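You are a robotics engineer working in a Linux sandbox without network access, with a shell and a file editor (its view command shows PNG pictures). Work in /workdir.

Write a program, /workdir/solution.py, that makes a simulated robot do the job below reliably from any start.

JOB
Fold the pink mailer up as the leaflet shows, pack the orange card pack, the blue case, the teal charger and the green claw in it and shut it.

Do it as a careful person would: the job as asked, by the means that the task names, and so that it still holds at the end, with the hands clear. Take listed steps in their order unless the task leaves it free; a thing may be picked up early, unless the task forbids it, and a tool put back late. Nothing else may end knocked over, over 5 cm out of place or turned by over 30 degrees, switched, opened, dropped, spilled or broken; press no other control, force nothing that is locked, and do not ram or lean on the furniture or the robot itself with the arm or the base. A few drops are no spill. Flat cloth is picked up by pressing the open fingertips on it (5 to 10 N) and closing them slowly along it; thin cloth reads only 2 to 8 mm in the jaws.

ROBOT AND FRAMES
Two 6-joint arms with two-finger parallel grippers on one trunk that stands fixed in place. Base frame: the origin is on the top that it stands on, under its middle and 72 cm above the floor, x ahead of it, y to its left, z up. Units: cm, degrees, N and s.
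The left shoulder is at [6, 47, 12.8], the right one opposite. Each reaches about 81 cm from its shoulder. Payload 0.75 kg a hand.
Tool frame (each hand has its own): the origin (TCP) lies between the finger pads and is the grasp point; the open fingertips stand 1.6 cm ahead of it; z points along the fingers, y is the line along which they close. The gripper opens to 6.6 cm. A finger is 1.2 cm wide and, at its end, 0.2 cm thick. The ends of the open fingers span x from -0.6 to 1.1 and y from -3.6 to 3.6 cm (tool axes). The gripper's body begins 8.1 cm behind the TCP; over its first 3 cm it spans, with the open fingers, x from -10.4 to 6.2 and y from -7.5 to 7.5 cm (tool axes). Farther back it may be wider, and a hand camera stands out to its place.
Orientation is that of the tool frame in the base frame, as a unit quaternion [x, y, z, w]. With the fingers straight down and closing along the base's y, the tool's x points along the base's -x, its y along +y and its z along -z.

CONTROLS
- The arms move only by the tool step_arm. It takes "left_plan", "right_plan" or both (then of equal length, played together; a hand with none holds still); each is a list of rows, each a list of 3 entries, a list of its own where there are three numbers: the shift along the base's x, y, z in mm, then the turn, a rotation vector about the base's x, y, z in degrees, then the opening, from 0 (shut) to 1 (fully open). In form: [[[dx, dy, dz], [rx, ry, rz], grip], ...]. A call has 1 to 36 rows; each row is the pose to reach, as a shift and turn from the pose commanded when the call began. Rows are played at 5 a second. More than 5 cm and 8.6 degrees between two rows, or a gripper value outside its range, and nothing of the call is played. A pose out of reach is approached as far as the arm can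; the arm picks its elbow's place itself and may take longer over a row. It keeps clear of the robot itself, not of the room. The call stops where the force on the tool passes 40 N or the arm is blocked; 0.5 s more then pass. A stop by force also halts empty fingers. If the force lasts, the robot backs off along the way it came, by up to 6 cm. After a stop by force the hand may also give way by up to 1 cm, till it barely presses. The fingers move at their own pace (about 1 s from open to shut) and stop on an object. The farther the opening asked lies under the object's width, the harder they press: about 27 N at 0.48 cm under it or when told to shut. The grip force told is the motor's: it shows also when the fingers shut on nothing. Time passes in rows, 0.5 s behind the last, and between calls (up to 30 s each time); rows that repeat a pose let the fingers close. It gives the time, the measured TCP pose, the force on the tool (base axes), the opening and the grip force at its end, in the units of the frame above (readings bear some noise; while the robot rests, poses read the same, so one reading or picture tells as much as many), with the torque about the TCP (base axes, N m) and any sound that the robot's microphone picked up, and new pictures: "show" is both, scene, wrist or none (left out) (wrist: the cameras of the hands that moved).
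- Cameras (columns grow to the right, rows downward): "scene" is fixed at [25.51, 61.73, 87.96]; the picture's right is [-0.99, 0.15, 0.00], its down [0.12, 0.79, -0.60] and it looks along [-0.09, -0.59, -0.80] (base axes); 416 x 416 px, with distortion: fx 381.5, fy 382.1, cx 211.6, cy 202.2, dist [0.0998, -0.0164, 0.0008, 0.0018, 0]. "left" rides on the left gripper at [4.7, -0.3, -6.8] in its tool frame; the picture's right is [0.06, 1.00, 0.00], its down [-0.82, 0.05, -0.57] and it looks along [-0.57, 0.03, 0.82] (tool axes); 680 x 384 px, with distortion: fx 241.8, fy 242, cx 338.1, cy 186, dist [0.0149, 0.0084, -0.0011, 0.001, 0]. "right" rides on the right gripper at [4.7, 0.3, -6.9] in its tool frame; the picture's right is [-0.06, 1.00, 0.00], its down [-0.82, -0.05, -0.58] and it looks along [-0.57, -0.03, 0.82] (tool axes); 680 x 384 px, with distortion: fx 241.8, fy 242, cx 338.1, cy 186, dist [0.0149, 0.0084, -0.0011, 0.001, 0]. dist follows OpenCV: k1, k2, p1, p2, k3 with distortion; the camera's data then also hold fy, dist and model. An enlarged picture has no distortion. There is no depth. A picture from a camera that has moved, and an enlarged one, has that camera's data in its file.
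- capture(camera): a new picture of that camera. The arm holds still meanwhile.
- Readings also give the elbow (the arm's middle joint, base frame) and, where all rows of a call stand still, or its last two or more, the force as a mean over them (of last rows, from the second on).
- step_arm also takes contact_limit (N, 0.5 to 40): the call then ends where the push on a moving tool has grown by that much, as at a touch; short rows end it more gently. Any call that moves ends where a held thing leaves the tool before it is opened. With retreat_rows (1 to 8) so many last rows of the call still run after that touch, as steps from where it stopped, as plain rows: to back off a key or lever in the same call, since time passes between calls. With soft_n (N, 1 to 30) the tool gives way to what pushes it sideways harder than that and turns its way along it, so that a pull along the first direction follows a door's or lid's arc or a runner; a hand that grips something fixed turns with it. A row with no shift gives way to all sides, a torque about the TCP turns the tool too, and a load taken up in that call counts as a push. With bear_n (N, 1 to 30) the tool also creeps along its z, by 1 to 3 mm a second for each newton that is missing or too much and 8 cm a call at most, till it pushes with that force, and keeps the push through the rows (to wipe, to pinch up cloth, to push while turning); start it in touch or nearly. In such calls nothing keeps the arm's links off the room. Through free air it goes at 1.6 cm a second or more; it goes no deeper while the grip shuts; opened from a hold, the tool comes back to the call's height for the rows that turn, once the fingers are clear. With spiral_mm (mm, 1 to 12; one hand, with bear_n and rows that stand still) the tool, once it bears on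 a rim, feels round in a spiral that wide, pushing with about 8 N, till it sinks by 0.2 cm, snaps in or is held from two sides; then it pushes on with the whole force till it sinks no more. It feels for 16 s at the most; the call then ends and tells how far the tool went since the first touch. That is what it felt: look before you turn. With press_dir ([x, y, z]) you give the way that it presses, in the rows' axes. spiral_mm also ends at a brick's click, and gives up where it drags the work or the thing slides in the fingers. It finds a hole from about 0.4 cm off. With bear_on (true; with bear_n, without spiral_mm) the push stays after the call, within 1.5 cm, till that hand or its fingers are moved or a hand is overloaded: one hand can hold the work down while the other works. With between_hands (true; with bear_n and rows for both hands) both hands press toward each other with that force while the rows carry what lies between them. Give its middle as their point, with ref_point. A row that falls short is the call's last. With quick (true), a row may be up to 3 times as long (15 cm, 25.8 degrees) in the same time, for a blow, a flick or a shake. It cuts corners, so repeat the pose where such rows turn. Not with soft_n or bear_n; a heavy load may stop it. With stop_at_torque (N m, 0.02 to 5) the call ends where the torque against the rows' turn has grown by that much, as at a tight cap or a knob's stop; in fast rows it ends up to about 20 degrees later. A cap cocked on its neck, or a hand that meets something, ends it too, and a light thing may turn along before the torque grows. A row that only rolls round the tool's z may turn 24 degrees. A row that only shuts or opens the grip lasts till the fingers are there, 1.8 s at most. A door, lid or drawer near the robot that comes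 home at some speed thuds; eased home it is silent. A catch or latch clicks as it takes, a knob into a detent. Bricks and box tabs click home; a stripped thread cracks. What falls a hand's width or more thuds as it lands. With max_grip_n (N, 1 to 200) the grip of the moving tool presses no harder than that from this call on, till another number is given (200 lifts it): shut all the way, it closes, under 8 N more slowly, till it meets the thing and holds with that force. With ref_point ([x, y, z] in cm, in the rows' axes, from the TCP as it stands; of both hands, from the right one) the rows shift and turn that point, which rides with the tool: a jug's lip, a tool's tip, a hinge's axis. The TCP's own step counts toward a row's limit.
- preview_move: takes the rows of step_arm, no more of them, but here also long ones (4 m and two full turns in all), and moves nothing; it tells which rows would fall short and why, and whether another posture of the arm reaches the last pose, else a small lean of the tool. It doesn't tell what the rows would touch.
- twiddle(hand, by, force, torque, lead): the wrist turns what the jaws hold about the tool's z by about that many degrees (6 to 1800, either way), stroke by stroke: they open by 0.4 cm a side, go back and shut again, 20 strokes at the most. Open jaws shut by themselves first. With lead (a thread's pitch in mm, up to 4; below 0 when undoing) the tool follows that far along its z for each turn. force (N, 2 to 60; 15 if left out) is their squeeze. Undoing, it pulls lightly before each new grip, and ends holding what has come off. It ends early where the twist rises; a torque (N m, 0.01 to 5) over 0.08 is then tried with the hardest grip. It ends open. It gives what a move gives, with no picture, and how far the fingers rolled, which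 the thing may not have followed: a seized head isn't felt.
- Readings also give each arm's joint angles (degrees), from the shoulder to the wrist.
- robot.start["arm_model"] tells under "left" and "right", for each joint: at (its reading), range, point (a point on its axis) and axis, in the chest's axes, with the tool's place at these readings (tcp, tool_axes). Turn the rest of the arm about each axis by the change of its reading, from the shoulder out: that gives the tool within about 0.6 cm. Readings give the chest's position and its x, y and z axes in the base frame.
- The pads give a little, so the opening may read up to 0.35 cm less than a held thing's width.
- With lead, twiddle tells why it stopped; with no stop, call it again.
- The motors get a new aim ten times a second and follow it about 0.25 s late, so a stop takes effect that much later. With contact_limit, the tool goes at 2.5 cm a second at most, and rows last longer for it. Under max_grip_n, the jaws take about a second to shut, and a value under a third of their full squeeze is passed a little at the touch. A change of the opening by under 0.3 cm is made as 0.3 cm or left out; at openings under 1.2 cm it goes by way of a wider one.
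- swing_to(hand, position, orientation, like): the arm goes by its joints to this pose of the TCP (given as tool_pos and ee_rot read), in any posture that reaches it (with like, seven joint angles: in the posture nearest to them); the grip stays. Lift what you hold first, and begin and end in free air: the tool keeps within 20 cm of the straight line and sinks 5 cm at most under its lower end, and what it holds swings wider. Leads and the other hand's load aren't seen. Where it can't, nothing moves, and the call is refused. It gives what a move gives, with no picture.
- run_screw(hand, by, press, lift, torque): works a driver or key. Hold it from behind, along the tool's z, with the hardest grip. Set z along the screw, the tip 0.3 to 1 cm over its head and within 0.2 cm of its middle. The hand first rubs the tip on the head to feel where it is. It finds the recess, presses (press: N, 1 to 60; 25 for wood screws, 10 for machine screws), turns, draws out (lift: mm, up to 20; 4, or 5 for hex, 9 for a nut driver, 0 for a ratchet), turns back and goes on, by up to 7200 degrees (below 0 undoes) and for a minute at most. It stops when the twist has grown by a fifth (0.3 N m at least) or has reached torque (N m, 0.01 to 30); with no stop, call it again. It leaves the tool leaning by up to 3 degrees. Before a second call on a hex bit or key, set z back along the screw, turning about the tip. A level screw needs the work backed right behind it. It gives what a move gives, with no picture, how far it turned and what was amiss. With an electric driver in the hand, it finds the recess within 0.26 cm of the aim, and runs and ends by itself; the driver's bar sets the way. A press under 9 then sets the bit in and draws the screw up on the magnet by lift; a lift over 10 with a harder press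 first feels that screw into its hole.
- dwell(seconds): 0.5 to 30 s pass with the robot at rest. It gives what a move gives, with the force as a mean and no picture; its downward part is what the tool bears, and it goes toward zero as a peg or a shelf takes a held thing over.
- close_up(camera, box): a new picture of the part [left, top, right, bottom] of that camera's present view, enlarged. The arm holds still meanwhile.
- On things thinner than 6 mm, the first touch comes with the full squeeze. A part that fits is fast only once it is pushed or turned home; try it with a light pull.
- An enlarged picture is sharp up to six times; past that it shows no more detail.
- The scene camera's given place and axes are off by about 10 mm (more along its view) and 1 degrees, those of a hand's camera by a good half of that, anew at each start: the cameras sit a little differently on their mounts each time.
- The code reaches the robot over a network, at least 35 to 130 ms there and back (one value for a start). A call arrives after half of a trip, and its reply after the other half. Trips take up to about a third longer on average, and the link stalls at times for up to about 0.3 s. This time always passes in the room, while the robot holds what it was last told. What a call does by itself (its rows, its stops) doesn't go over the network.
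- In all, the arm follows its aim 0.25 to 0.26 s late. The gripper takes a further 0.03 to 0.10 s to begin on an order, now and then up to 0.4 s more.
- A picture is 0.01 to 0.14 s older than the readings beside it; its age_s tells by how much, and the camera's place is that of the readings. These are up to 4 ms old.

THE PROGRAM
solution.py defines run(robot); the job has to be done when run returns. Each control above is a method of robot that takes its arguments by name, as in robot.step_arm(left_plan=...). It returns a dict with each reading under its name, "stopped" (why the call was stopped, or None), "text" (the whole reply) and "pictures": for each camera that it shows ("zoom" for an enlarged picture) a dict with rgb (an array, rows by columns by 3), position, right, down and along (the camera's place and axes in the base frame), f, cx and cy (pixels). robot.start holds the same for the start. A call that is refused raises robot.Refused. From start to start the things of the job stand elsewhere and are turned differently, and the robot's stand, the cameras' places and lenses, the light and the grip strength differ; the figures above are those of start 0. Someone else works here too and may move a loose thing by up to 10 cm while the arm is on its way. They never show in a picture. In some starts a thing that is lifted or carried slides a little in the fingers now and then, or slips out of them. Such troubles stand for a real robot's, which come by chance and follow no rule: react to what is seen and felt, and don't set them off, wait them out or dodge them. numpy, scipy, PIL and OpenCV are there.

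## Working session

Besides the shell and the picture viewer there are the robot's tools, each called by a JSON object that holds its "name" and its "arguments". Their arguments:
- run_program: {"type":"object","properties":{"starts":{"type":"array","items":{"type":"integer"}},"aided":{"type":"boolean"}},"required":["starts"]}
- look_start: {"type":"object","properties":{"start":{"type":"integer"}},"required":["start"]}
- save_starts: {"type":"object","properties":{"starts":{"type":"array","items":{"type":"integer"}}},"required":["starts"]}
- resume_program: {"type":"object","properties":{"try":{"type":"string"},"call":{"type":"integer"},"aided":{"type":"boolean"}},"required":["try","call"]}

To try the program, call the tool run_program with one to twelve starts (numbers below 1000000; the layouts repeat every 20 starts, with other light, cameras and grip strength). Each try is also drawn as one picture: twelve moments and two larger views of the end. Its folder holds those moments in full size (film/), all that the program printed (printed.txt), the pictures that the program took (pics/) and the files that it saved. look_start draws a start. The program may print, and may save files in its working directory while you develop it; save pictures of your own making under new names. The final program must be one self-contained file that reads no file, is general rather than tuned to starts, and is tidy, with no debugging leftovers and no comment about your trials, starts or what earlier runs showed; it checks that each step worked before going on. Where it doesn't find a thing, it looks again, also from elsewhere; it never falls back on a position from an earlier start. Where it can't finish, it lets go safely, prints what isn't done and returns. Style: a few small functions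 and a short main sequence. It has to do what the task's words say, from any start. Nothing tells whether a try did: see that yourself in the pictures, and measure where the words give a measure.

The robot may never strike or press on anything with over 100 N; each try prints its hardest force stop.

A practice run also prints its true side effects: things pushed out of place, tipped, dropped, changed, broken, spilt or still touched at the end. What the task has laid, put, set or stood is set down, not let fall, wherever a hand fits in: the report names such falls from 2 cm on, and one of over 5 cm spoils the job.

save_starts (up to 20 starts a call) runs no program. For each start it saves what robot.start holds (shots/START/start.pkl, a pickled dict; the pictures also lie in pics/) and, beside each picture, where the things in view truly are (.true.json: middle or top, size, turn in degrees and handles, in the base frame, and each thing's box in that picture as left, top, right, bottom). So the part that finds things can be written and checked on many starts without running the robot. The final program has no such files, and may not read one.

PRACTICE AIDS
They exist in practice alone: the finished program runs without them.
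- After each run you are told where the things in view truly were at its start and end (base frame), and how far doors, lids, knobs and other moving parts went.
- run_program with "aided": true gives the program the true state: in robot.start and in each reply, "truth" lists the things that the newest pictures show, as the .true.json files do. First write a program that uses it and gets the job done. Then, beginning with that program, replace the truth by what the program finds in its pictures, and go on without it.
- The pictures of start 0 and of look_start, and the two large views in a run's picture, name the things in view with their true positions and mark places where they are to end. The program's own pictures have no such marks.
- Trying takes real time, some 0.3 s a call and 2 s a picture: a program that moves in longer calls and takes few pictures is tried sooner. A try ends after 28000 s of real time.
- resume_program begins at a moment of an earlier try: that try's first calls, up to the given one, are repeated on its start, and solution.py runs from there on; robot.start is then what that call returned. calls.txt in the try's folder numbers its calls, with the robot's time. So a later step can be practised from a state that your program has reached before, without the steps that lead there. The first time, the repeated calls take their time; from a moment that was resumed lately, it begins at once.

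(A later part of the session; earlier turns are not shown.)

```bash
cd /workdir; for f in dev.py steps.py build.py simlib.py simrun.py pl.py t1.py e4.py e9.py ed.py sh.py cl.sh; do echo "#### $f"; cat $f; done
```

```text
#### dev.py


# ======== development harness (not in the final program)
import pickle, base64, sys, time, traceback
np.set_printoptions(precision=2, suppress=True, linewidth=200)
class Spy:
    def __init__(s, robot, n=0):
        s.r=robot; s.start=robot.start; s.Refused=robot.Refused; s.log=[]; s.n=n; s.tag=''; s.cell=None; s.marks={}
        s.truth={t['name']:t for t in robot.start.get('truth',[])}
        s.log.append(s.strip('start',robot.start))
    def strip(s,name,r):
        e={k:v for k,v in r.items() if k!='pictures'}
        e.update(call=name,n=s.n,tag=s.tag,pictures={c:{k:v for k,v in p.items() if k!='rgb'} for c,p in (r.get('pictures') or {}).items()})
        if s.cell:
            e['aim']={h:tuple(s.cell.arms.aim[h]) for h in HANDS}; e['offset']=dict(s.cell.arms.offset); e['box']=dict(s.cell.box or {}); e['mounts']=dict(s.cell.mounts)
        return e
    def __getattr__(s,name):
        def call(**kw):
            r=getattr(s.r,name)(**kw); s.n+=1
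            for t in r.get('truth',[]): s.truth[t['name']]=t
            s.log.append(s.strip(name,r)); return r
        return call
TRUE={'front':'front wall','back':'back wall','lid':'lid','tuck':'tuck flap'}
for _n,_s in(('+','right'),('-','left')):
    TRUE.update({'outer'+_n:_s+' outer wall','top'+_n:_s+' wall top','inner'+_n:_s+' inner wall','front ear'+_n:_s+' front ear','back ear'+_n:_s+' back ear','wing'+_n:_s+' lid wing'})
def true_box(truth,box=None):
    m=truth['pink mailer']; b=dict(box or flat_box(0,0,0),x=m['centre'][0],y=m['centre'][1],yaw=m['yaw'])
    if box: b['yaw']+=180*round((box['yaw']-b['yaw'])/180)
    b.update({k:truth['pink mailer '+v]['now'] for k,v in TRUE.items() if 'pink mailer '+v in truth}); return b
def tag(cell,t): cell.robot.tag=t
def mark(cell,name):
    a={k:v for k,v in vars(cell.arms).items() if k not in('robot','reading')}; a['aim']={h:tuple(v) for h,v in a['aim'].items()}
    a['reading']={k:v for k,v in cell.arms.reading.items() if k not in('pictures','truth','text')}
    c={k:v for k,v in vars(cell).items() if k not in('robot','arms','scene')}
    cell.robot.marks[name]=pickle.dumps(dict(n=cell.robot.n,arms=a,cell=c,scene=cell.robot.scene_meta,truth=cell.robot.truth))
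def run(robot):
    st=pickle.loads(base64.b64decode(STATE)) if STATE else None
    spy=Spy(robot,st['n'] if st else 0)
    try:
        if st:
            cell=Cell.__new__(Cell); cell.arms=Arms.__new__(Arms); cell.arms.clicks=0; vars(cell).update(st['cell']); vars(cell.arms).update(st['arms'])
            cell.arms.aim={h:Posture(*v) for h,v in cell.arms.aim.items()}; cell.robot=cell.arms.robot=spy; spy.scene_meta=st['scene']
            cell.scene=View(dict(st['scene'],rgb=np.zeros((416,416,3))),'scene',cell.arms); spy.truth={**st['truth'],**spy.truth}
        else:
            spy.scene_meta=spy.log[0]['pictures']['scene']; cell=Cell(spy)
        spy.cell=cell
        main(cell)
    except Exception as e:
        print(' < '.join(f'{f.name}:{f.lineno}' for f in traceback.extract_tb(e.__traceback__)[::-1][:5]),repr(e)[:300])
    finally:
        pickle.dump(spy.log,open('log.pkl','wb')); pickle.dump(spy.marks,open('marks.pkl','wb'))
def true_board(truth):
    b=truth['small work board'];d=np.array(truth['teal charger']['centre'])-truth['orange card pack']['centre'];yaw=b['yaw']-90
    return b['centre'][0],b['centre'][1],yaw+(180 if d@turn(yaw*Z)[:,0]<0 else 0)
def aided_look(cell,*a,**k):
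    def update():
        t=true_box(cell.robot.truth,cell.box)
        if not globals().get('SIM'): t['x']+=cell.gauge[1][0];t['y']+=cell.gauge[1][1]
        cell.box=t
    update()
    if not globals().get('SIM'): cell.close_up(box_balls(cell.box)[:,:3]);update()
    for h in sorted(HANDS,key=lambda h:cell.arms.aimed(h).tip[2]): watch(cell,h,place_of(cell.box)*[1,1,0]+3*Z)
    if not globals().get('SIM'):
        for h in HANDS: cell.picture(h)
    update()
def set_gauge(cell):
    t=true_box(cell.robot.truth,cell.box);cell.gauge=0,np.array([cell.box['x']-t['x'],cell.box['y']-t['y'],0])
def fine_stroke(every):
    def stroke(cell,hand,path):
        t=cell.robot.tag;tag(cell,cell.robot.op+' '+hand[0])
        for i in range(0,len(path),every): cell.arms.follow(hand,path[i:i+every])
        tag(cell,t)
    return stroke
def angles(cell):
    b=true_box(cell.robot.truth,cell.box)
    old=vars(cell.robot).get('old',{});cell.robot.old=b
    return ' '.join(f"{k}:{v:.0f}" for k,v in b.items() if abs(v-old.get(k,0))>1.5)
def do(cell,name,f,*a):
    cell.robot.op=name
    if not hasattr(cell,'board'): cell.set_board(*true_board(cell.robot.truth))
    for k in range(4):
        try:
            pack(cell,f) if f in THINGS else perform(cell,f(cell.box,*a));break
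        except Failed as e:
            print(cell.robot.n,name,str(e)[:70])
            if k==3 or f not in THINGS: raise
            cell.arms.back_off();look(cell)
    mark(cell,name);print(cell.robot.n,name,'>',items(cell) if f in THINGS else angles(cell))
def items(cell):
    T=cell.robot.truth;b=true_box(T,cell.box);R=turn(b['yaw']*Z)
    return ' | '.join(n[0]+' %.1f %.1f %.1f %d t%d'%(*((np.array(T[n]['centre'])-[b['x'],b['y'],0])@R),(T[n]['yaw']-b['yaw'])%180,T[n]['tilt']) for n in THINGS)
_choose=choose
def choose(cell,work,r):
    t=time.time();p=_choose(cell,work,r)
    if globals().get('SIM'): print('   plan',p.place,p.worker,[i for i,q in enumerate(work.paths) if q is p.path],'hold',p.hold and (p.hold[-1].tip[:2],p.hold[-1].R[:,2]),'%.1fs'%(time.time()-t))
    return p
def peek(cell,*names):
    if globals().get('SIM'): return
    i=[list(PANELS).index(n) for n in names];k=np.isin(FACE_PANEL,i)
    return cell.close_up(placed(frames(cell.box),FACE[k],FACE_PANEL[k]))
def begin(cell):
    if globals().get('SIM'):
        cell.box=true_box(cell.robot.truth);cell.set_board(*true_board(cell.robot.truth));cell.park(RIGHT,LEFT)
    elif not hasattr(cell,'gauge'):
        set_gauge(cell);cell.set_board(*true_board(cell.robot.truth))
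#### steps.py
STEPS=[('lf',lambda b:lift_edge(b,'front','front',2.5,[(2.5,-1),(2.5,2)],12),dict(front=25)),('F',lambda b:fold_flap(b,'front',2.5,[(2.5,2),(-3,2),(7,2)],150),dict(front=88))]
for s,n in (1,'+'),(-1,'-'):
    STEPS+=[('lb'+n,lambda b,n=n,s=s:lift_edge(b,'back ear'+n,'back ear'+n,9.2,[(-3*s,9.2),(2*s,9.2)],9),{'back ear'+n:25}),
            ('be'+n,lambda b,n=n,s=s:fold_flap(b,'back ear'+n,9.2,[(-3*s,9.2),(-5*s,1),(-5*s,17)],150),{'back ear'+n:88})]
STEPS+=[('B',raise_back,dict(back=37))]
for s,n in (1,'+'),(-1,'-'): STEPS+=[('fe'+n,lambda b,s=s:fold_front_ear(b,s,147),{'front ear'+n:88})]
for s,n in (1,'+'),(-1,'-'):
    STEPS+=[('l'+n,lambda b,n=n,s=s:lift_edge(b,'inner'+n,'outer'+n,0,[(0,0),(-4*s,0)],11,42),{'outer'+n:16,'inner'+n:6}),('R'+n,lambda b,s=s:roll_side(b,s),{'outer'+n:90,'top'+n:90,'inner'+n:90,'back':86})]
STEPS+=[('p'+n[0],n,{}) for n in THINGS]
for s,n in (1,'+'),(-1,'-'): STEPS+=[('w'+n,lambda b,s=s:fold_wing(b,s,150),{'wing'+n:90})]
STEPS+=[('T',lambda b:fold_tuck(b,108),dict(tuck=60)),('C',shut_lid,dict(lid=95,tuck=84))]
#### build.py
"""python3 build.py [exp.py [run.start mark]]  -> solution.py (no args: final program)"""
import sys,glob,pickle,base64
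src=''.join(open(f).read() for f in sorted(glob.glob('/workdir/src/*.py')))
def rundir(a):
    if a=='-': return sorted(glob.glob('/workdir/runs/*'))[-1]
    n,*s=a.split('.');return sorted(glob.glob(f'/workdir/runs/{int(n):03d}_*'+(f'start{s[0]}' if s else '')))[0]
if __name__=='__main__':
    if len(sys.argv)>1:
        st=''
        if len(sys.argv)>2:
            d=rundir(sys.argv[2]);b=pickle.load(open(d+'/marks.pkl','rb'))[sys.argv[3]];st=base64.b64encode(b).decode();print(d,'call',pickle.loads(b)['n'])
        src+=open('dev.py').read()+open('steps.py').read()+f'\nSTATE={st!r}\n'+open(sys.argv[1]).read()
    open('solution.py','w').write(src);compile(src,'solution.py','exec')
#### simlib.py
"""my own MuJoCo model of the cell, with the robot's API (no pictures; truth in each reply)"""
import mujoco,os
def _v(a): return ' '.join('%.6g'%x for x in np.ravel(a))
CREASE={'front':21,'back':21,'lid':19.4,'tuck':18.4,'outer':13.3,'top':12.8,'inner':12.8,'front ear':5.8,'back ear':5.8,'wing':12}
SIZES={'orange card pack':(8.5,5.2,2),'blue case':(10.5,3.9,2),'green claw':(8,3.7,3.5),'teal charger':(3.4,4.2,2.2)}
class Sim:
    class Refused(Exception): pass
    DEAD=2;TORQUE=.008;KEEP=.545;YIELD=np.radians(13);RANGE=(-100,178)
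    def __init__(s,start,box=None):
        s.start=pickle.load(open(f'/workdir/shots/{start%20}/start.pkl','rb'))
        T={t['name']:t for c in('scene','left','right') for t in json.load(open(f'/workdir/shots/{start%20}/pics/000_{c}.true.json'))['things']}
        box=box or true_box(T);meshes=[]
        def mesh(name,pts,extra): meshes.append(f'<mesh name="{name}" vertex="{_v(np.array(pts)/100)}"/>');return f'<geom name="{name}" type="mesh" mesh="{name}" {extra}/>'
        def cube(name,lo,hi,extra): lo,hi=np.minimum(lo,hi),np.maximum(lo,hi);return f'<geom name="{name}" type="box" pos="{_v((lo+hi)/200)}" size="{_v((hi-lo)/200)}" {extra}/>'
        def panel(n):
            p=PANELS[n];c='class="card"';o=p.outline
            if n=='floor':
                g='<freejoint name="floor"/>'+cube(n,(-9.92,-6.66,0),(9.92,6.66,.3),c)
                for sx in(1,-1):
                    g+=cube(f'floor.e{sx}',(sx*10.37,-6.66,0),(sx*10.84,6.66,.3),c)+''.join(cube(f'floor.{sx}{a}',(sx*9.92,a,0),(sx*10.37,b,.3),c) for a,b in((-6.66,-4.87),(-2.15,2.15),(4.87,6.66)))
            else:
                g=f'<joint name="{n}" pos="{_v(p.crease/100)}" axis="{_v(np.cross(p.outward,Z))}" range="{_v(s.RANGE)}" damping="{CREASE[n.strip("+-")]*.0002}" armature="2e-5"/>'
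                if 'inner' in n:
                    sx=p.outward[0];o=o[abs(o[:,1])>5];g+=''.join(cube(f'{n}.tab{t}',(sx*23.7,t*2.5,.03),(sx*24.08,t*4.5,.27),c) for t in(1,-1))
                g+=mesh(n,[(x,y,z) for x,y in o for z in(0,.3)],c)
            pos=f'pos="{box["x"]/100} {box["y"]/100} 0" euler="0 0 {box["yaw"]}"' if n=='floor' else ''
            return f'<body name="{n}" {pos}>{g}'+''.join(panel(k) for k,q in PANELS.items() if q.parent==n)+'</body>'
        def arm(h):
            x='';pos=SHOULDER[h];c=f'class="{h}"'
            for i in range(6):
                x+=f'<body pos="{_v(pos/100)}" gravcomp="1"><inertial pos="0 0 0" mass=".3" diaginertia="1e-3 1e-3 1e-3"/><joint name="{h}{i}" axis="{_v(AXES[i])}" damping="{STIFFNESS[i]*.08}" armature="{STIFFNESS[i]*5e-4}" frictionloss="{(LAG[i]+4*LAG_PER_LOAD[i])*STIFFNESS[i]}" solreffriction=".004 1" solimpfriction=".99 .99 .001"/>'
                if i in(1,2): x+=f'<geom name="{h} arm.{i}" type="capsule" fromto="0 0 0 {_v(LINKS[i]/100)}" size=".03" {c}/>'
                pos=LINKS[i]
            x+=f'<body pos="{_v(TIP/100)}" gravcomp="1">'+cube(h+' rail',(-2.2,-7.5,-11.5),(1.8,7.5,-9),c)+cube(h+' cam',(3.6,-1,-10.3),(5.9,1,-8),c)+cube(h+' block',(-10.7,-2.6,-15),(-2,2.6,-10.8),c)+cube(h+' motor',(-2.8,-3,-22),(2.3,3,-11),c)
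            for t in(1,-1):
                pts=[(a,t*b,z) for z,xs,ys in((0,(-.6,.6),(0,.18)),(-5.6,(-2.8,2.2),(.45,2.4)),(-6.7,(-3.2,2.5),(.55,2.5)),(-8.8,(-2,1.6),(.6,2.5))) for a in xs for b in ys]
                x+=f'<body gravcomp="1"><inertial pos="0 0 0" mass=".08" diaginertia="1e-4 1e-4 1e-4"/><joint name="{h}f{t}" type="slide" axis="0 {t} 0" range="0 .033" damping="200" armature="1"/>'+mesh(f'{h} finger{"AB"[t<0]}',pts,c)+'</body>'
            return x+'</body>'*7
        if box.get('packed'):
            for n,x in zip(SIZES,(-5.9,6.6,2.4,-1.5)): T[n]=dict(centre=turn(box['yaw']*Z)@[x,.3,.3+SIZES[n][2]/2]+[box['x'],box['y'],0],yaw=box['yaw']+90*(n[0]!='t'))
        things=''.join(f'<body name="{n}" pos="{_v(np.array(T[n]["centre"])/100)}" euler="0 0 {T[n]["yaw"]}"><freejoint/><geom name="{n}" type="box" size="{_v(np.array(z)/200)}" mass="{.2 if "board" in n else .04}" rgba="{c} 1"/></body>' for (n,z),c in zip({**SIZES,'small work board':(16,32,.6)}.items(),('1 .5 0','0 .3 1','0 .7 0','0 .7 .7','.3 .3 .35')))
        b=T['small work board'];Rb=turn((b['yaw']-90)*Z);cb=np.array(b['centre'])*[1,1,0]
        body=f'<geom name="table" type="box" size=".4 .8 .01" pos="{_v((cb+Rb@[-19+19*(start%20==19),-30,-1])/100)}" euler="0 0 {b["yaw"]-90}" rgba=".8 .8 .8 1"/><geom name="pole" type="cylinder" size=".048 .04" pos="0 0 .046"/><geom name="pole.2" type="cylinder" size=".016 .3" pos="0 0 .35" group="3"/>'+panel('floor')+arm(LEFT)+arm(RIGHT)+things
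        act=''.join(f'<position joint="{h}{i}" kp="{STIFFNESS[i]}"/>' for h in HANDS for i in range(6))+''.join(f'<position joint="{h}f{t}" kp="11000" forcerange="-27 27"/>' for h in HANDS for t in(1,-1))
        s.m=m=mujoco.MjModel.from_xml_string(f'''<mujoco><option timestep=".002" cone="elliptic" impratio="10" integrator="implicitfast"><flag multiccd="enable"/></option>
<default><geom friction=".4" solref=".005 1" solimp=".97 .995 .001"/><default class="card"><geom density="160" rgba=".9 .5 .6 1"/></default>
<default class="left"><geom friction="1" contype="2" conaffinity="5" rgba=".25 .25 .5 1" density="100"/></default><default class="right"><geom friction="1" contype="4" conaffinity="3" rgba=".25 .45 .25 1" density="100"/></default></default>
<asset>{"".join(meshes)}</asset><worldbody>{body}</worldbody><actuator>{act}</actuator><equality>{"".join(f'<joint joint1="{h}f1" joint2="{h}f-1" solref=".005 1"/>' for h in HANDS)}</equality></mujoco>''')
        s.d=d=mujoco.MjData(m);s.names=list(PANELS)[1:];J=[m.joint(n) for n in s.names];s.jid=[j.id for j in J];s.adr=[j.qposadr[0] for j in J]
        s.M=np.array([CREASE[n.strip('+-')] for n in s.names])*s.TORQUE;d.qpos[s.adr]=np.radians([box[n] for n in s.names]);s.rest=d.qpos[s.adr].copy();s.top=np.where(s.rest>.02,s.rest/.62+.09,0)
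        s.qa={h:[m.joint(f'{h}{i}').qposadr[0] for i in range(6)] for h in HANDS};s.cmd={};s.grip={h:1 for h in HANDS};s.latched=set();s.film=[];s.touch={};s.shoot=None
        for k,h in enumerate(HANDS):
            s.cmd[h]=np.array(s.start[h+'_tool_pos']),Rotation.from_quat(s.start[h+'_ee_rot']).as_matrix();d.qpos[s.qa[h]]=d.ctrl[6*k:6*k+6]=s.ik(h,*s.cmd[h])
            for t in(1,-1): d.joint(f'{h}f{t}').qpos=.033
        d.ctrl[12:]=.033;mujoco.mj_forward(m,d);s.start['truth']=s.truth()
    def ik(s,h,p,R):
        q=joints_for(h,p+R@TIP,R);pts,ax,_=chain(h,q);W=(8.8,pts[2],2),(5.9,pts[4],4),(8.8,(pts[4]+pts[5])/2,6)
        if leeway(q)<-4: s.touch['LIMIT '+h]=np.degrees(q).round()
        return q+SAG*sum(-w/100*np.cross(ax,at-pts)[:,2]*(np.arange(6)<j) for w,at,j in W)
    def creases(s):
        a=s.d.qpos[s.adr];s.top=np.maximum(s.top,abs(a));g=np.where(a>=s.rest,1,-1);dead=np.radians(s.DEAD);q=a*g;r=s.rest*g;D=np.radians
        lim=lambda f:np.where(q>0,np.maximum(0,np.minimum(f*(q-D(5)),q-D(14))),q-dead)
        r=np.where(q>0,np.maximum(r,np.minimum(lim(.47),q-.53*s.top)),r);r+=np.maximum(0,lim(.62)-r)*.02/3*((q>0)|(q-r>D(12)));s.rest=r*g
        k=s.M/np.maximum(.53*s.top,s.YIELD);rest=s.rest.copy()
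        for n in '+-':
            i=[s.names.index(w+n) for w in('outer','top','inner')]
            if n not in s.latched and abs(np.degrees(a[i].sum())-270)<3 and abs(np.degrees(a[i])-90).max()<12: s.latched.add(n);s.touch['click'+n]=0
            if n in s.latched: rest[i]=np.pi/2;k[i]=3
        s.m.jnt_stiffness[s.jid]=k;s.m.qpos_spring[s.adr]=rest
    def advance(s,goal,T):
        m,d=s.m,s.d;a=d.ctrl[:12].copy();n=round(T/.02);f=np.zeros(6);hard=False
        for i in range(n):
            d.ctrl[:12]=a+(goal-a)*(i+1)/n
            want=np.repeat([s.grip[h]*.033 if s.grip[h]>0 else -.0024 for h in HANDS],2);d.ctrl[12:]+=np.clip(want-d.ctrl[12:],-.0007,.0007)
            s.creases();mujoco.mj_step(m,d,10)
            if i%3==0:
                tot={}
                for j in range(d.ncon):
                    g=sorted(m.geom(int(x)).name.split('.')[0] for x in d.contact[j].geom)
                    if any(x.startswith(('left','right','pole','leaflet')) for x in g) or ('small work board' in g and any(x in PANELS for x in g)):
                        mujoco.mj_contactForce(m,d,j,f);tot['/'.join(g)]=tot.get('/'.join(g),0)+f[0]
                for k,v in tot.items():
                    if v>.2: s.touch[k]=max(s.touch.get(k,0),round(v))
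                    hard|=v>85
        if s.shoot and d.time>=s.shoot[0]: s.shoot[0]=d.time+s.shoot[1];s.film.append(s.render(*s.shoot[2:]))
        return hard
    def truth(s):
        o=[]
        for n,b in [('pink mailer','floor')]+[(n,n) for n in [*SIZES,'small work board']]:
            b=s.d.body(b);R=b.xmat.reshape(3,3);o.append(dict(name=n,centre=list(b.xpos*100),yaw=np.degrees(np.arctan2(R[1,0],R[0,0])),tilt=round(np.degrees(np.arccos(min(1,R[2,2]))))))
        return o+[dict(name='pink mailer '+TRUE[n],now=np.degrees(s.d.qpos[a])) for n,a in zip(s.names,s.adr)]
    def reply(s,stopped=None):
        r=dict(stopped=stopped,clock=s.d.time,truth=s.truth(),text='sound '+' '.join(f'{k}:{v}' for k,v in s.touch.items()).replace('left ','L').replace('right ','R').replace('finger','f') if s.touch else '');s.touch={}
        for h in HANDS:
            pts,_,R=chain(h,s.d.qpos[s.qa[h]]);r.update({h+'_tool_pos':pts[5],h+'_ee_rot':Rotation.from_matrix(R).as_quat(),h+'_finger_gap':200*s.d.joint(h+'f1').qpos[0],h+'_wrist_force':0*Z})
        return r
    def step_arm(s,**kw):
        plans={h:kw[h+'_plan'] for h in HANDS if h+'_plan' in kw};base=dict(s.cmd);goal=s.d.ctrl[:12].copy()
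        for rows in zip(*plans.values()):
            for h,(p,r,g) in zip(plans,rows):
                s.cmd[h]=base[h][0]+np.array(p)/10,turn(r)@base[h][1];k=HANDS.index(h);goal[6*k:6*k+6]=s.ik(h,*s.cmd[h]);s.grip[h]=g
            if s.advance(goal,.2): return s.reply('force')
        s.advance(goal,.4);return s.reply()
    def swing_to(s,hand,position,orientation): return s.step_arm(**{hand+'_plan':[[10*(position-s.cmd[hand][0]),[0,0,0],1]]})
    def dwell(s,seconds): s.advance(s.d.ctrl[:12].copy(),seconds);return s.reply()
    def render(s,at,az,el,size,n=260):
        """view of the point `at` of the box frame"""
        b=s.d.body('floor');Rb=turn(s.truth()[0]['yaw']*Z);c=b.xpos*[1,1,0]+Rb@at/100;w=Rb@[cos(az)*cos(el),sin(az)*cos(el),sin(el)];u=unit(np.cross(Z,w));v=np.cross(u,w)
        t=np.linspace(-.5,.5,n)*size/100;rays=unit(-w+u*t[None,:,None]+v*t[:,None,None]).reshape(-1,3);g=np.zeros(n*n,'i4');dist=np.zeros(n*n);nr=np.zeros(n*n*3)
        mujoco.mj_multiRay(s.m,s.d,c+w,rays.ravel(),np.array([1,0,0,0,0,0],'u1'),1,-1,g,dist,nr,n*n,5)
        sh=.45+.55*abs(nr.reshape(-1,3)@unit(w+.6*Z+.5*u));im=(s.m.geom_rgba[g,2::-1]*sh[:,None]*255*(g>=0)[:,None]).reshape(n,n,3);g=s.m.geom_bodyid[g].reshape(n,n)
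        im[1:,1:][(g[1:,1:]!=g[:-1,1:])|(g[1:,1:]!=g[1:,:-1])]*=.5;im=im.astype('u1');cv2.putText(im,'%.1f'%s.d.time,(2,12),0,.4,(0,255,255));return im
    def record(s,every,*view): s.shoot=[0,every,np.array(view[0],float),*view[1:]] if every else None
#### simrun.py
"""python3 simrun.py exp.py start"""
exec(open('/workdir/lib.py').read());exec(open('/workdir/simlib.py').read())
STATE='';SIM=True;exec(open('/workdir/steps.py').read())
exec(compile(open(sys.argv[1]).read(),sys.argv[1],'exec'))
def see_thing(cell,view,name): t=cell.robot.truth[name];return np.array([*t['centre'][:2],t['yaw']+90*(name[0]=='t')])
Cell.picture=lambda s,c:None
sim=Sim(int(sys.argv[2]),globals().get('BOX'));os.chdir('/workdir/sim');t=time.time();run(sim);print('sim %.0f s in %.0f s'%(sim.d.time,time.time()-t))
if sim.film: tile([sim.film[int(i)] for i in np.unique(np.linspace(0,len(sim.film)-1,globals().get('FRAMES',15)).round())],5)
#### pl.py
"""planning only: python3 pl.py starts steps"""
exec(open('/workdir/lib.py').read())
PRY=72,8,48
def fake(start):
    T={t['name']:t for c in('scene','left','right') for t in json.load(open(f'/workdir/shots/{start%20}/pics/000_{c}.true.json'))['things']}
    c=Cell.__new__(Cell);c.box=true_box(T);c.set_board(*true_board(T));c.T=T;return c
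def why(cell,work):
    shapes=[shaped(cell.box)]+[shaped(cell.box,s) for s in work.stages];card=raised(*shapes)
    holds=[h for h in work.holds if distance(swept(h[-1:])[0,0 if h[0].gap==0 else 8:],card).min()>.5]
    room=clear_places(cell,PLACES,shapes);P=PLACES[room>2];print('holds',len(holds),'of',len(work.holds),'places',len(P))
    for w in HANDS:
        for i,p in enumerate(work.paths):
            c=strain(cell,w,p,P);ap=distance(swept([h[-1] for h in holds]),np.vstack(swept(p))).min(1)
            print(w,i,np.isfinite(c).sum(),c.min().round(2),P[c.argmin()],'apart',(ap>1).sum())
def why(cell,work):
    shapes=[shaped(cell.box)]+[shaped(cell.box,s) for s in work.stages];card=raised(*shapes)
    holds=[h for h in work.holds if distance(swept(h[-1:])[0,0 if h[0].gap==0 else 8:],card).min()>.5]
    room=clear_places(cell,PLACES,shapes);P=PLACES[room>2];print('holds',len(holds),'of',len(work.holds))
    Ys=range(-180,180,20);row=lambda n,m:print('%-8s'%n,*['%4d'%(m&(P[:,2]==y)).sum() for y in Ys]);print(' '*8,*['%4d'%y for y in Ys]);row('places',P[:,0]>0)
    for w in HANDS:
        c=np.isfinite(np.min([strain(cell,w,p,P) for p in work.paths],0));h=np.isfinite(np.min([strain(cell,OTHER[w],p[::3],P) for p in holds],0));row(w,c);row(' hold',h);row(' both',c&h)
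#### t1.py
exec(open('pl.py').read());exec(open('steps.py').read())
for st in map(int,sys.argv[1:]):
    c=fake(st);o=f'{st}: {place_of(c.box).round()}'
    for name,f,res in [s for s in STEPS if s[2]]:
        try: p=choose(c,f(c.box),.4)
        except Failed: o+=f' {name}:FAIL';c.box.update(res);continue
        o+=f' {name}:{p.worker[0]}{strain(c,p.worker,p.path,p.place[None])[0]:.1f}'+('' if (p.place==place_of(c.box)).all() else '[%d %d %d]'%tuple(p.place))
        c.box.update(res);c.box.update(zip(('x','y','yaw'),p.place))
    print(o)
#### e4.py
look=aided_look;stroke=fine_stroke(4)
def main(cell):
    begin(cell)
    for name,f,res in STEPS[FROM:TO]: do(cell,name,f)
_n=[s[0] for s in STEPS]
FROM=_n.index(sys.argv[3]) if len(sys.argv)>3 else 0
TO=_n.index(sys.argv[4])+1 if len(sys.argv)>4 else 99
if FROM:
    BOX=flat_box(*eval(sys.argv[5])) if len(sys.argv)>5 else flat_box(24,0,90)
    for s in STEPS[:FROM]: BOX.update(s[2])
    BOX['packed']=FROM>_n.index('pg')
#### e9.py
look=aided_look;stroke=fine_stroke(globals().get('EVERY',4))
def start(cell):
    if cell.box: return
    cell.set_board(*true_board(cell.robot.truth));cell.park(RIGHT,LEFT)
    cell.box=spot_blank([cell.picture('scene')]);calibrate(cell);set_gauge(cell);mark(cell,'cal')
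    print(cell.robot.n,'cal',place_of(cell.box),angles(cell))
def main(cell):
    start(cell)
    n=[s[0] for s in STEPS]
    for name,f,res in STEPS[n.index(FROM):n.index(TO)+1]: do(cell,name,f)
#### ed.py
def sub(p,*pairs):
    s=open(p).read()
    for a,b in pairs:
        assert s.count(a)==1,(p,a,s.count(a));s=s.replace(a,b)
    open(p,'w').write(s)
def redef(p,name,new):
    """replace a top-level def (or class) by new text"""
    import re
    s=open(p).read();m=re.search(r'^(def|class) '+name+r'\b.*?(?=^\S|\Z)',s,re.S|re.M)
    old=m.group(0).rstrip('\n');assert s.count(old)==1
    open(p,'w').write(s.replace(old+'\n\n\n','') if not new else s.replace(old,new.strip('\n')))
#### sh.py
"""python3 sh.py run what [from [to]]: l,r hands (true tip in box frame), t truth"""
exec(open('/workdir/lib.py').read())
def f(v,n=1): return ' '.join(f'%.{n}f'%x for x in v)
def short(n): return ''.join(w[0] for w in n.split())+(n[-1] if n[-1] in '+-' else n[1])
what=sys.argv[2];lo=int(sys.argv[3]) if len(sys.argv)>3 else 0;hi=int(sys.argv[4]) if len(sys.argv)>4 else 9999;truth={}
for e in (loadlog(sys.argv[1]) if sys.argv[1]!='s' else pickle.load(open('/workdir/sim/log.pkl','rb'))):
    now={t['name']:t for t in e.get('truth',[])};truth.update(now)
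    if 'left_tool_pos' not in e or 'aim' not in e or not lo<=e['n']<=hi or (not e['tag'] and not e['stopped'] and 'a' not in what): continue
    b=true_box(truth,e['box']) if 'pink mailer' in truth and 'e' not in what else e['box'];Rb=turn(b['yaw']*Z);c=np.array([b['x'],b['y'],0]);o=''
    A=Arms.__new__(Arms);A.reading=e;A.offset=e['offset']
    for h in HANDS:
        if h[0] in what:
            p=A.pose(h);a=tip_of(h,e['aim'][h][0])[0]
            o+=f"|{h[0]} {f((p.tip-c)@Rb,2 if '2' in what else 1)} e {f((p.tip-a)@Rb,2 if '2' in what else 1)} F {f(np.array(e[h+'_wrist_force'])@Rb,0)} g{p.gap:.1f}"
    if 't' in what:
        o+=' '+' '.join(f"{short(k)}{b[k]:.0f}" for k,v in TRUE.items() if 'pink mailer '+v in now and abs(b[k])>1.5)+f" M{f([b['x'],b['y']])} {b['yaw']:.0f}"+(f" tilt{truth['pink mailer']['tilt']}" if truth['pink mailer']['tilt'] else '')
    snd=[l for l in e.get('text','').split('\n') if 'click' in l or 'sound' in l or 'thud' in l]
    print(e['n'],e['tag'],(e['stopped'] or '')[:70],o,*snd)
#### cl.sh
#!/bin/bash
sed 's/ fe+[89][0-9]//; s/ be+[89][0-9]//; s/ fe-[89][0-9]//; s/ be-[89][0-9]//; s/ [oti][+-]\(89\|90\|91\)//g; s/ fr\(8[6-9]\|9[01]\)//' | cut -c1-${1:-220}
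```

```bash
cd /workdir; cat lib.py; cat an6.py an7.py t8.py; ls runs | tail -8; ls runs/040*; du -sh runs; df -h . | tail -1
```

```text
"""offline access to the program's functions and to runs"""
import build,glob,json
_src=build.src+open('/workdir/dev.py').read();open('/tmp/_lib_src.py','w').write(_src)
exec(compile(_src,'/tmp/_lib_src.py','exec'))
from build import rundir
def loadlog(a): return pickle.load(open(rundir(a)+'/log.pkl','rb'))
def loadviews(a,only=None):
    d=rundir(a);arms=Arms.__new__(Arms);out=[]
    L=loadlog(a);files=sorted(f for f in glob.glob(d+'/pics/*.png') if '/000_' not in f);k=len(files)-sum(len(e['pictures']) for e in L[1:]);truth={}
    for e in L:
        if 'left_tool_pos' in e: arms.reading=e
        for t in e.get('truth',[]): truth[t['name']]=t
        if e['call']=='start': continue
        for c,p in e['pictures'].items():
            f=files[k];k+=1;assert f.endswith(c+'.png'),(f,c)
            if only is not None and e['n'] not in only: continue
            v=View(dict(p,rgb=cv2.imread(f)[...,::-1]),'scene' if c=='zoom' else c,arms);v.e=e;v.file=f;v.truth=dict(truth);v.reading=arms.reading
            v.place=v.true_place(e['mounts'][v.camera],e['offset'].get(v.camera));out.append(v)
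    return out
def overlay(v,box,scale=1,gain=1):
    im=np.clip(v.rgb[...,::-1]*gain,0,255).astype('u1');im=cv2.resize(im,None,fx=scale,fy=scale,interpolation=cv2.INTER_AREA if scale<1 else cv2.INTER_CUBIC)
    if box:
        for p in edges_in(v,frames(box),v.place)[2]: im[int((p[1]+.5)*scale),int((p[0]+.5)*scale)]=(0,255,0)
    return im
def tile(ims,cols,out='/workdir/v/a.png'):
    h=max(i.shape[0] for i in ims);rows=[np.hstack([np.pad(i,((0,h-i.shape[0]),(0,2),(0,0))) for i in ims[k:k+cols]]) for k in range(0,len(ims),cols)]
    w=max(r.shape[1] for r in rows);cv2.imwrite(out,np.vstack([np.pad(r,((0,2),(0,w-r.shape[1]),(0,0))) for r in rows]))
exec(open('lib.py').read())
def tabs(r,lo,hi,s):
    T={}
    for e in loadlog(r):
        T.update({t['name']:t for t in e.get('truth',[])})
        if lo<=e['n']<=hi and 'clock' in e:
            b=true_box(T,e['box']);R,sh=frame_of(shaped(b),'inner'+SIDE[s]);p=R@[24.08*s,3.5,.15]+sh
            print(e['n'],[b[k+SIDE[s]] for k in('outer','top','inner','front ear','back ear')],b['front'],b['back'],'tab',np.round(p[[0,2]],3).tolist(),e.get('heard',''))
if __name__=='__main__' and len(sys.argv)>1: tabs(sys.argv[1],int(sys.argv[2]),int(sys.argv[3]),int(sys.argv[4]))
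exec(open('lib.py').read())
r,lo,hi,h,names=sys.argv[1],int(sys.argv[2]),int(sys.argv[3]),{'l':LEFT,'r':RIGHT}[sys.argv[4]],sys.argv[5]
for e in loadlog(r):
    if lo<=e['n']<=hi:
        T={t['name']:t for t in e.get('truth',[])}
        A=Arms.__new__(Arms);A.reading=e;A.offset=e['offset']
        print(e['n'],e['call'][:4],e['tag'],e.get('clock'),*([A.pose(h).tip.round(1),e[h+'_finger_gap'],e[h+'_grasp_force']] if 'left_tool_pos' in e else []),*[n[0]+str(T[n]['centre'])+str(T[n]['yaw'])+' t%d'%T[n]['tilt'] for n in THINGS if n in T and n[0] in names],e.get('heard',''),(e.get('stopped') or '')[:60])
import sys;args=sys.argv[1:];sys.argv=sys.argv[:1]
exec(open('t7.py').read())
def crop(v,b,H=330):
    p=v.pixels(box_balls(b)[:,:3]);lo=np.maximum(p.min(0)-15,0).astype(int);hi=np.minimum(p.max(0)+15,v.pink.shape[::-1]).astype(int)
    if (hi-lo).min()<20: return np.zeros((H,20,3),"u1")
    s=min(H/(hi[1]-lo[1]),430/(hi[0]-lo[0]));g=min(3,170/np.percentile(v.rgb[lo[1]:hi[1],lo[0]:hi[0]],90))
    return overlay(v,b,s,g)[int(lo[1]*s):int(hi[1]*s),int(lo[0]*s):int(hi[0]*s)]
if args:
  ims=[]
  for a in args:
    r,n=a.split('/');views=loadviews(r,range(int(n),int(n)+6))[:3];t=true_box(views[-1].truth,views[-1].e['box']);t=refine(views,t,[],(.8,.5))
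    ims+=[crop(v,t) for v in views]
  tile(ims,3)
033_start10
034_start10
035_start10
036_start10
037_start10
038_start10
039_start10
040_start10
calls.txt
film
film.png
log.pkl
marks.pkl
pics
printed.txt
solution.py
386M	runs
/dev/vda        252G  1.8G   80G   3% /
```

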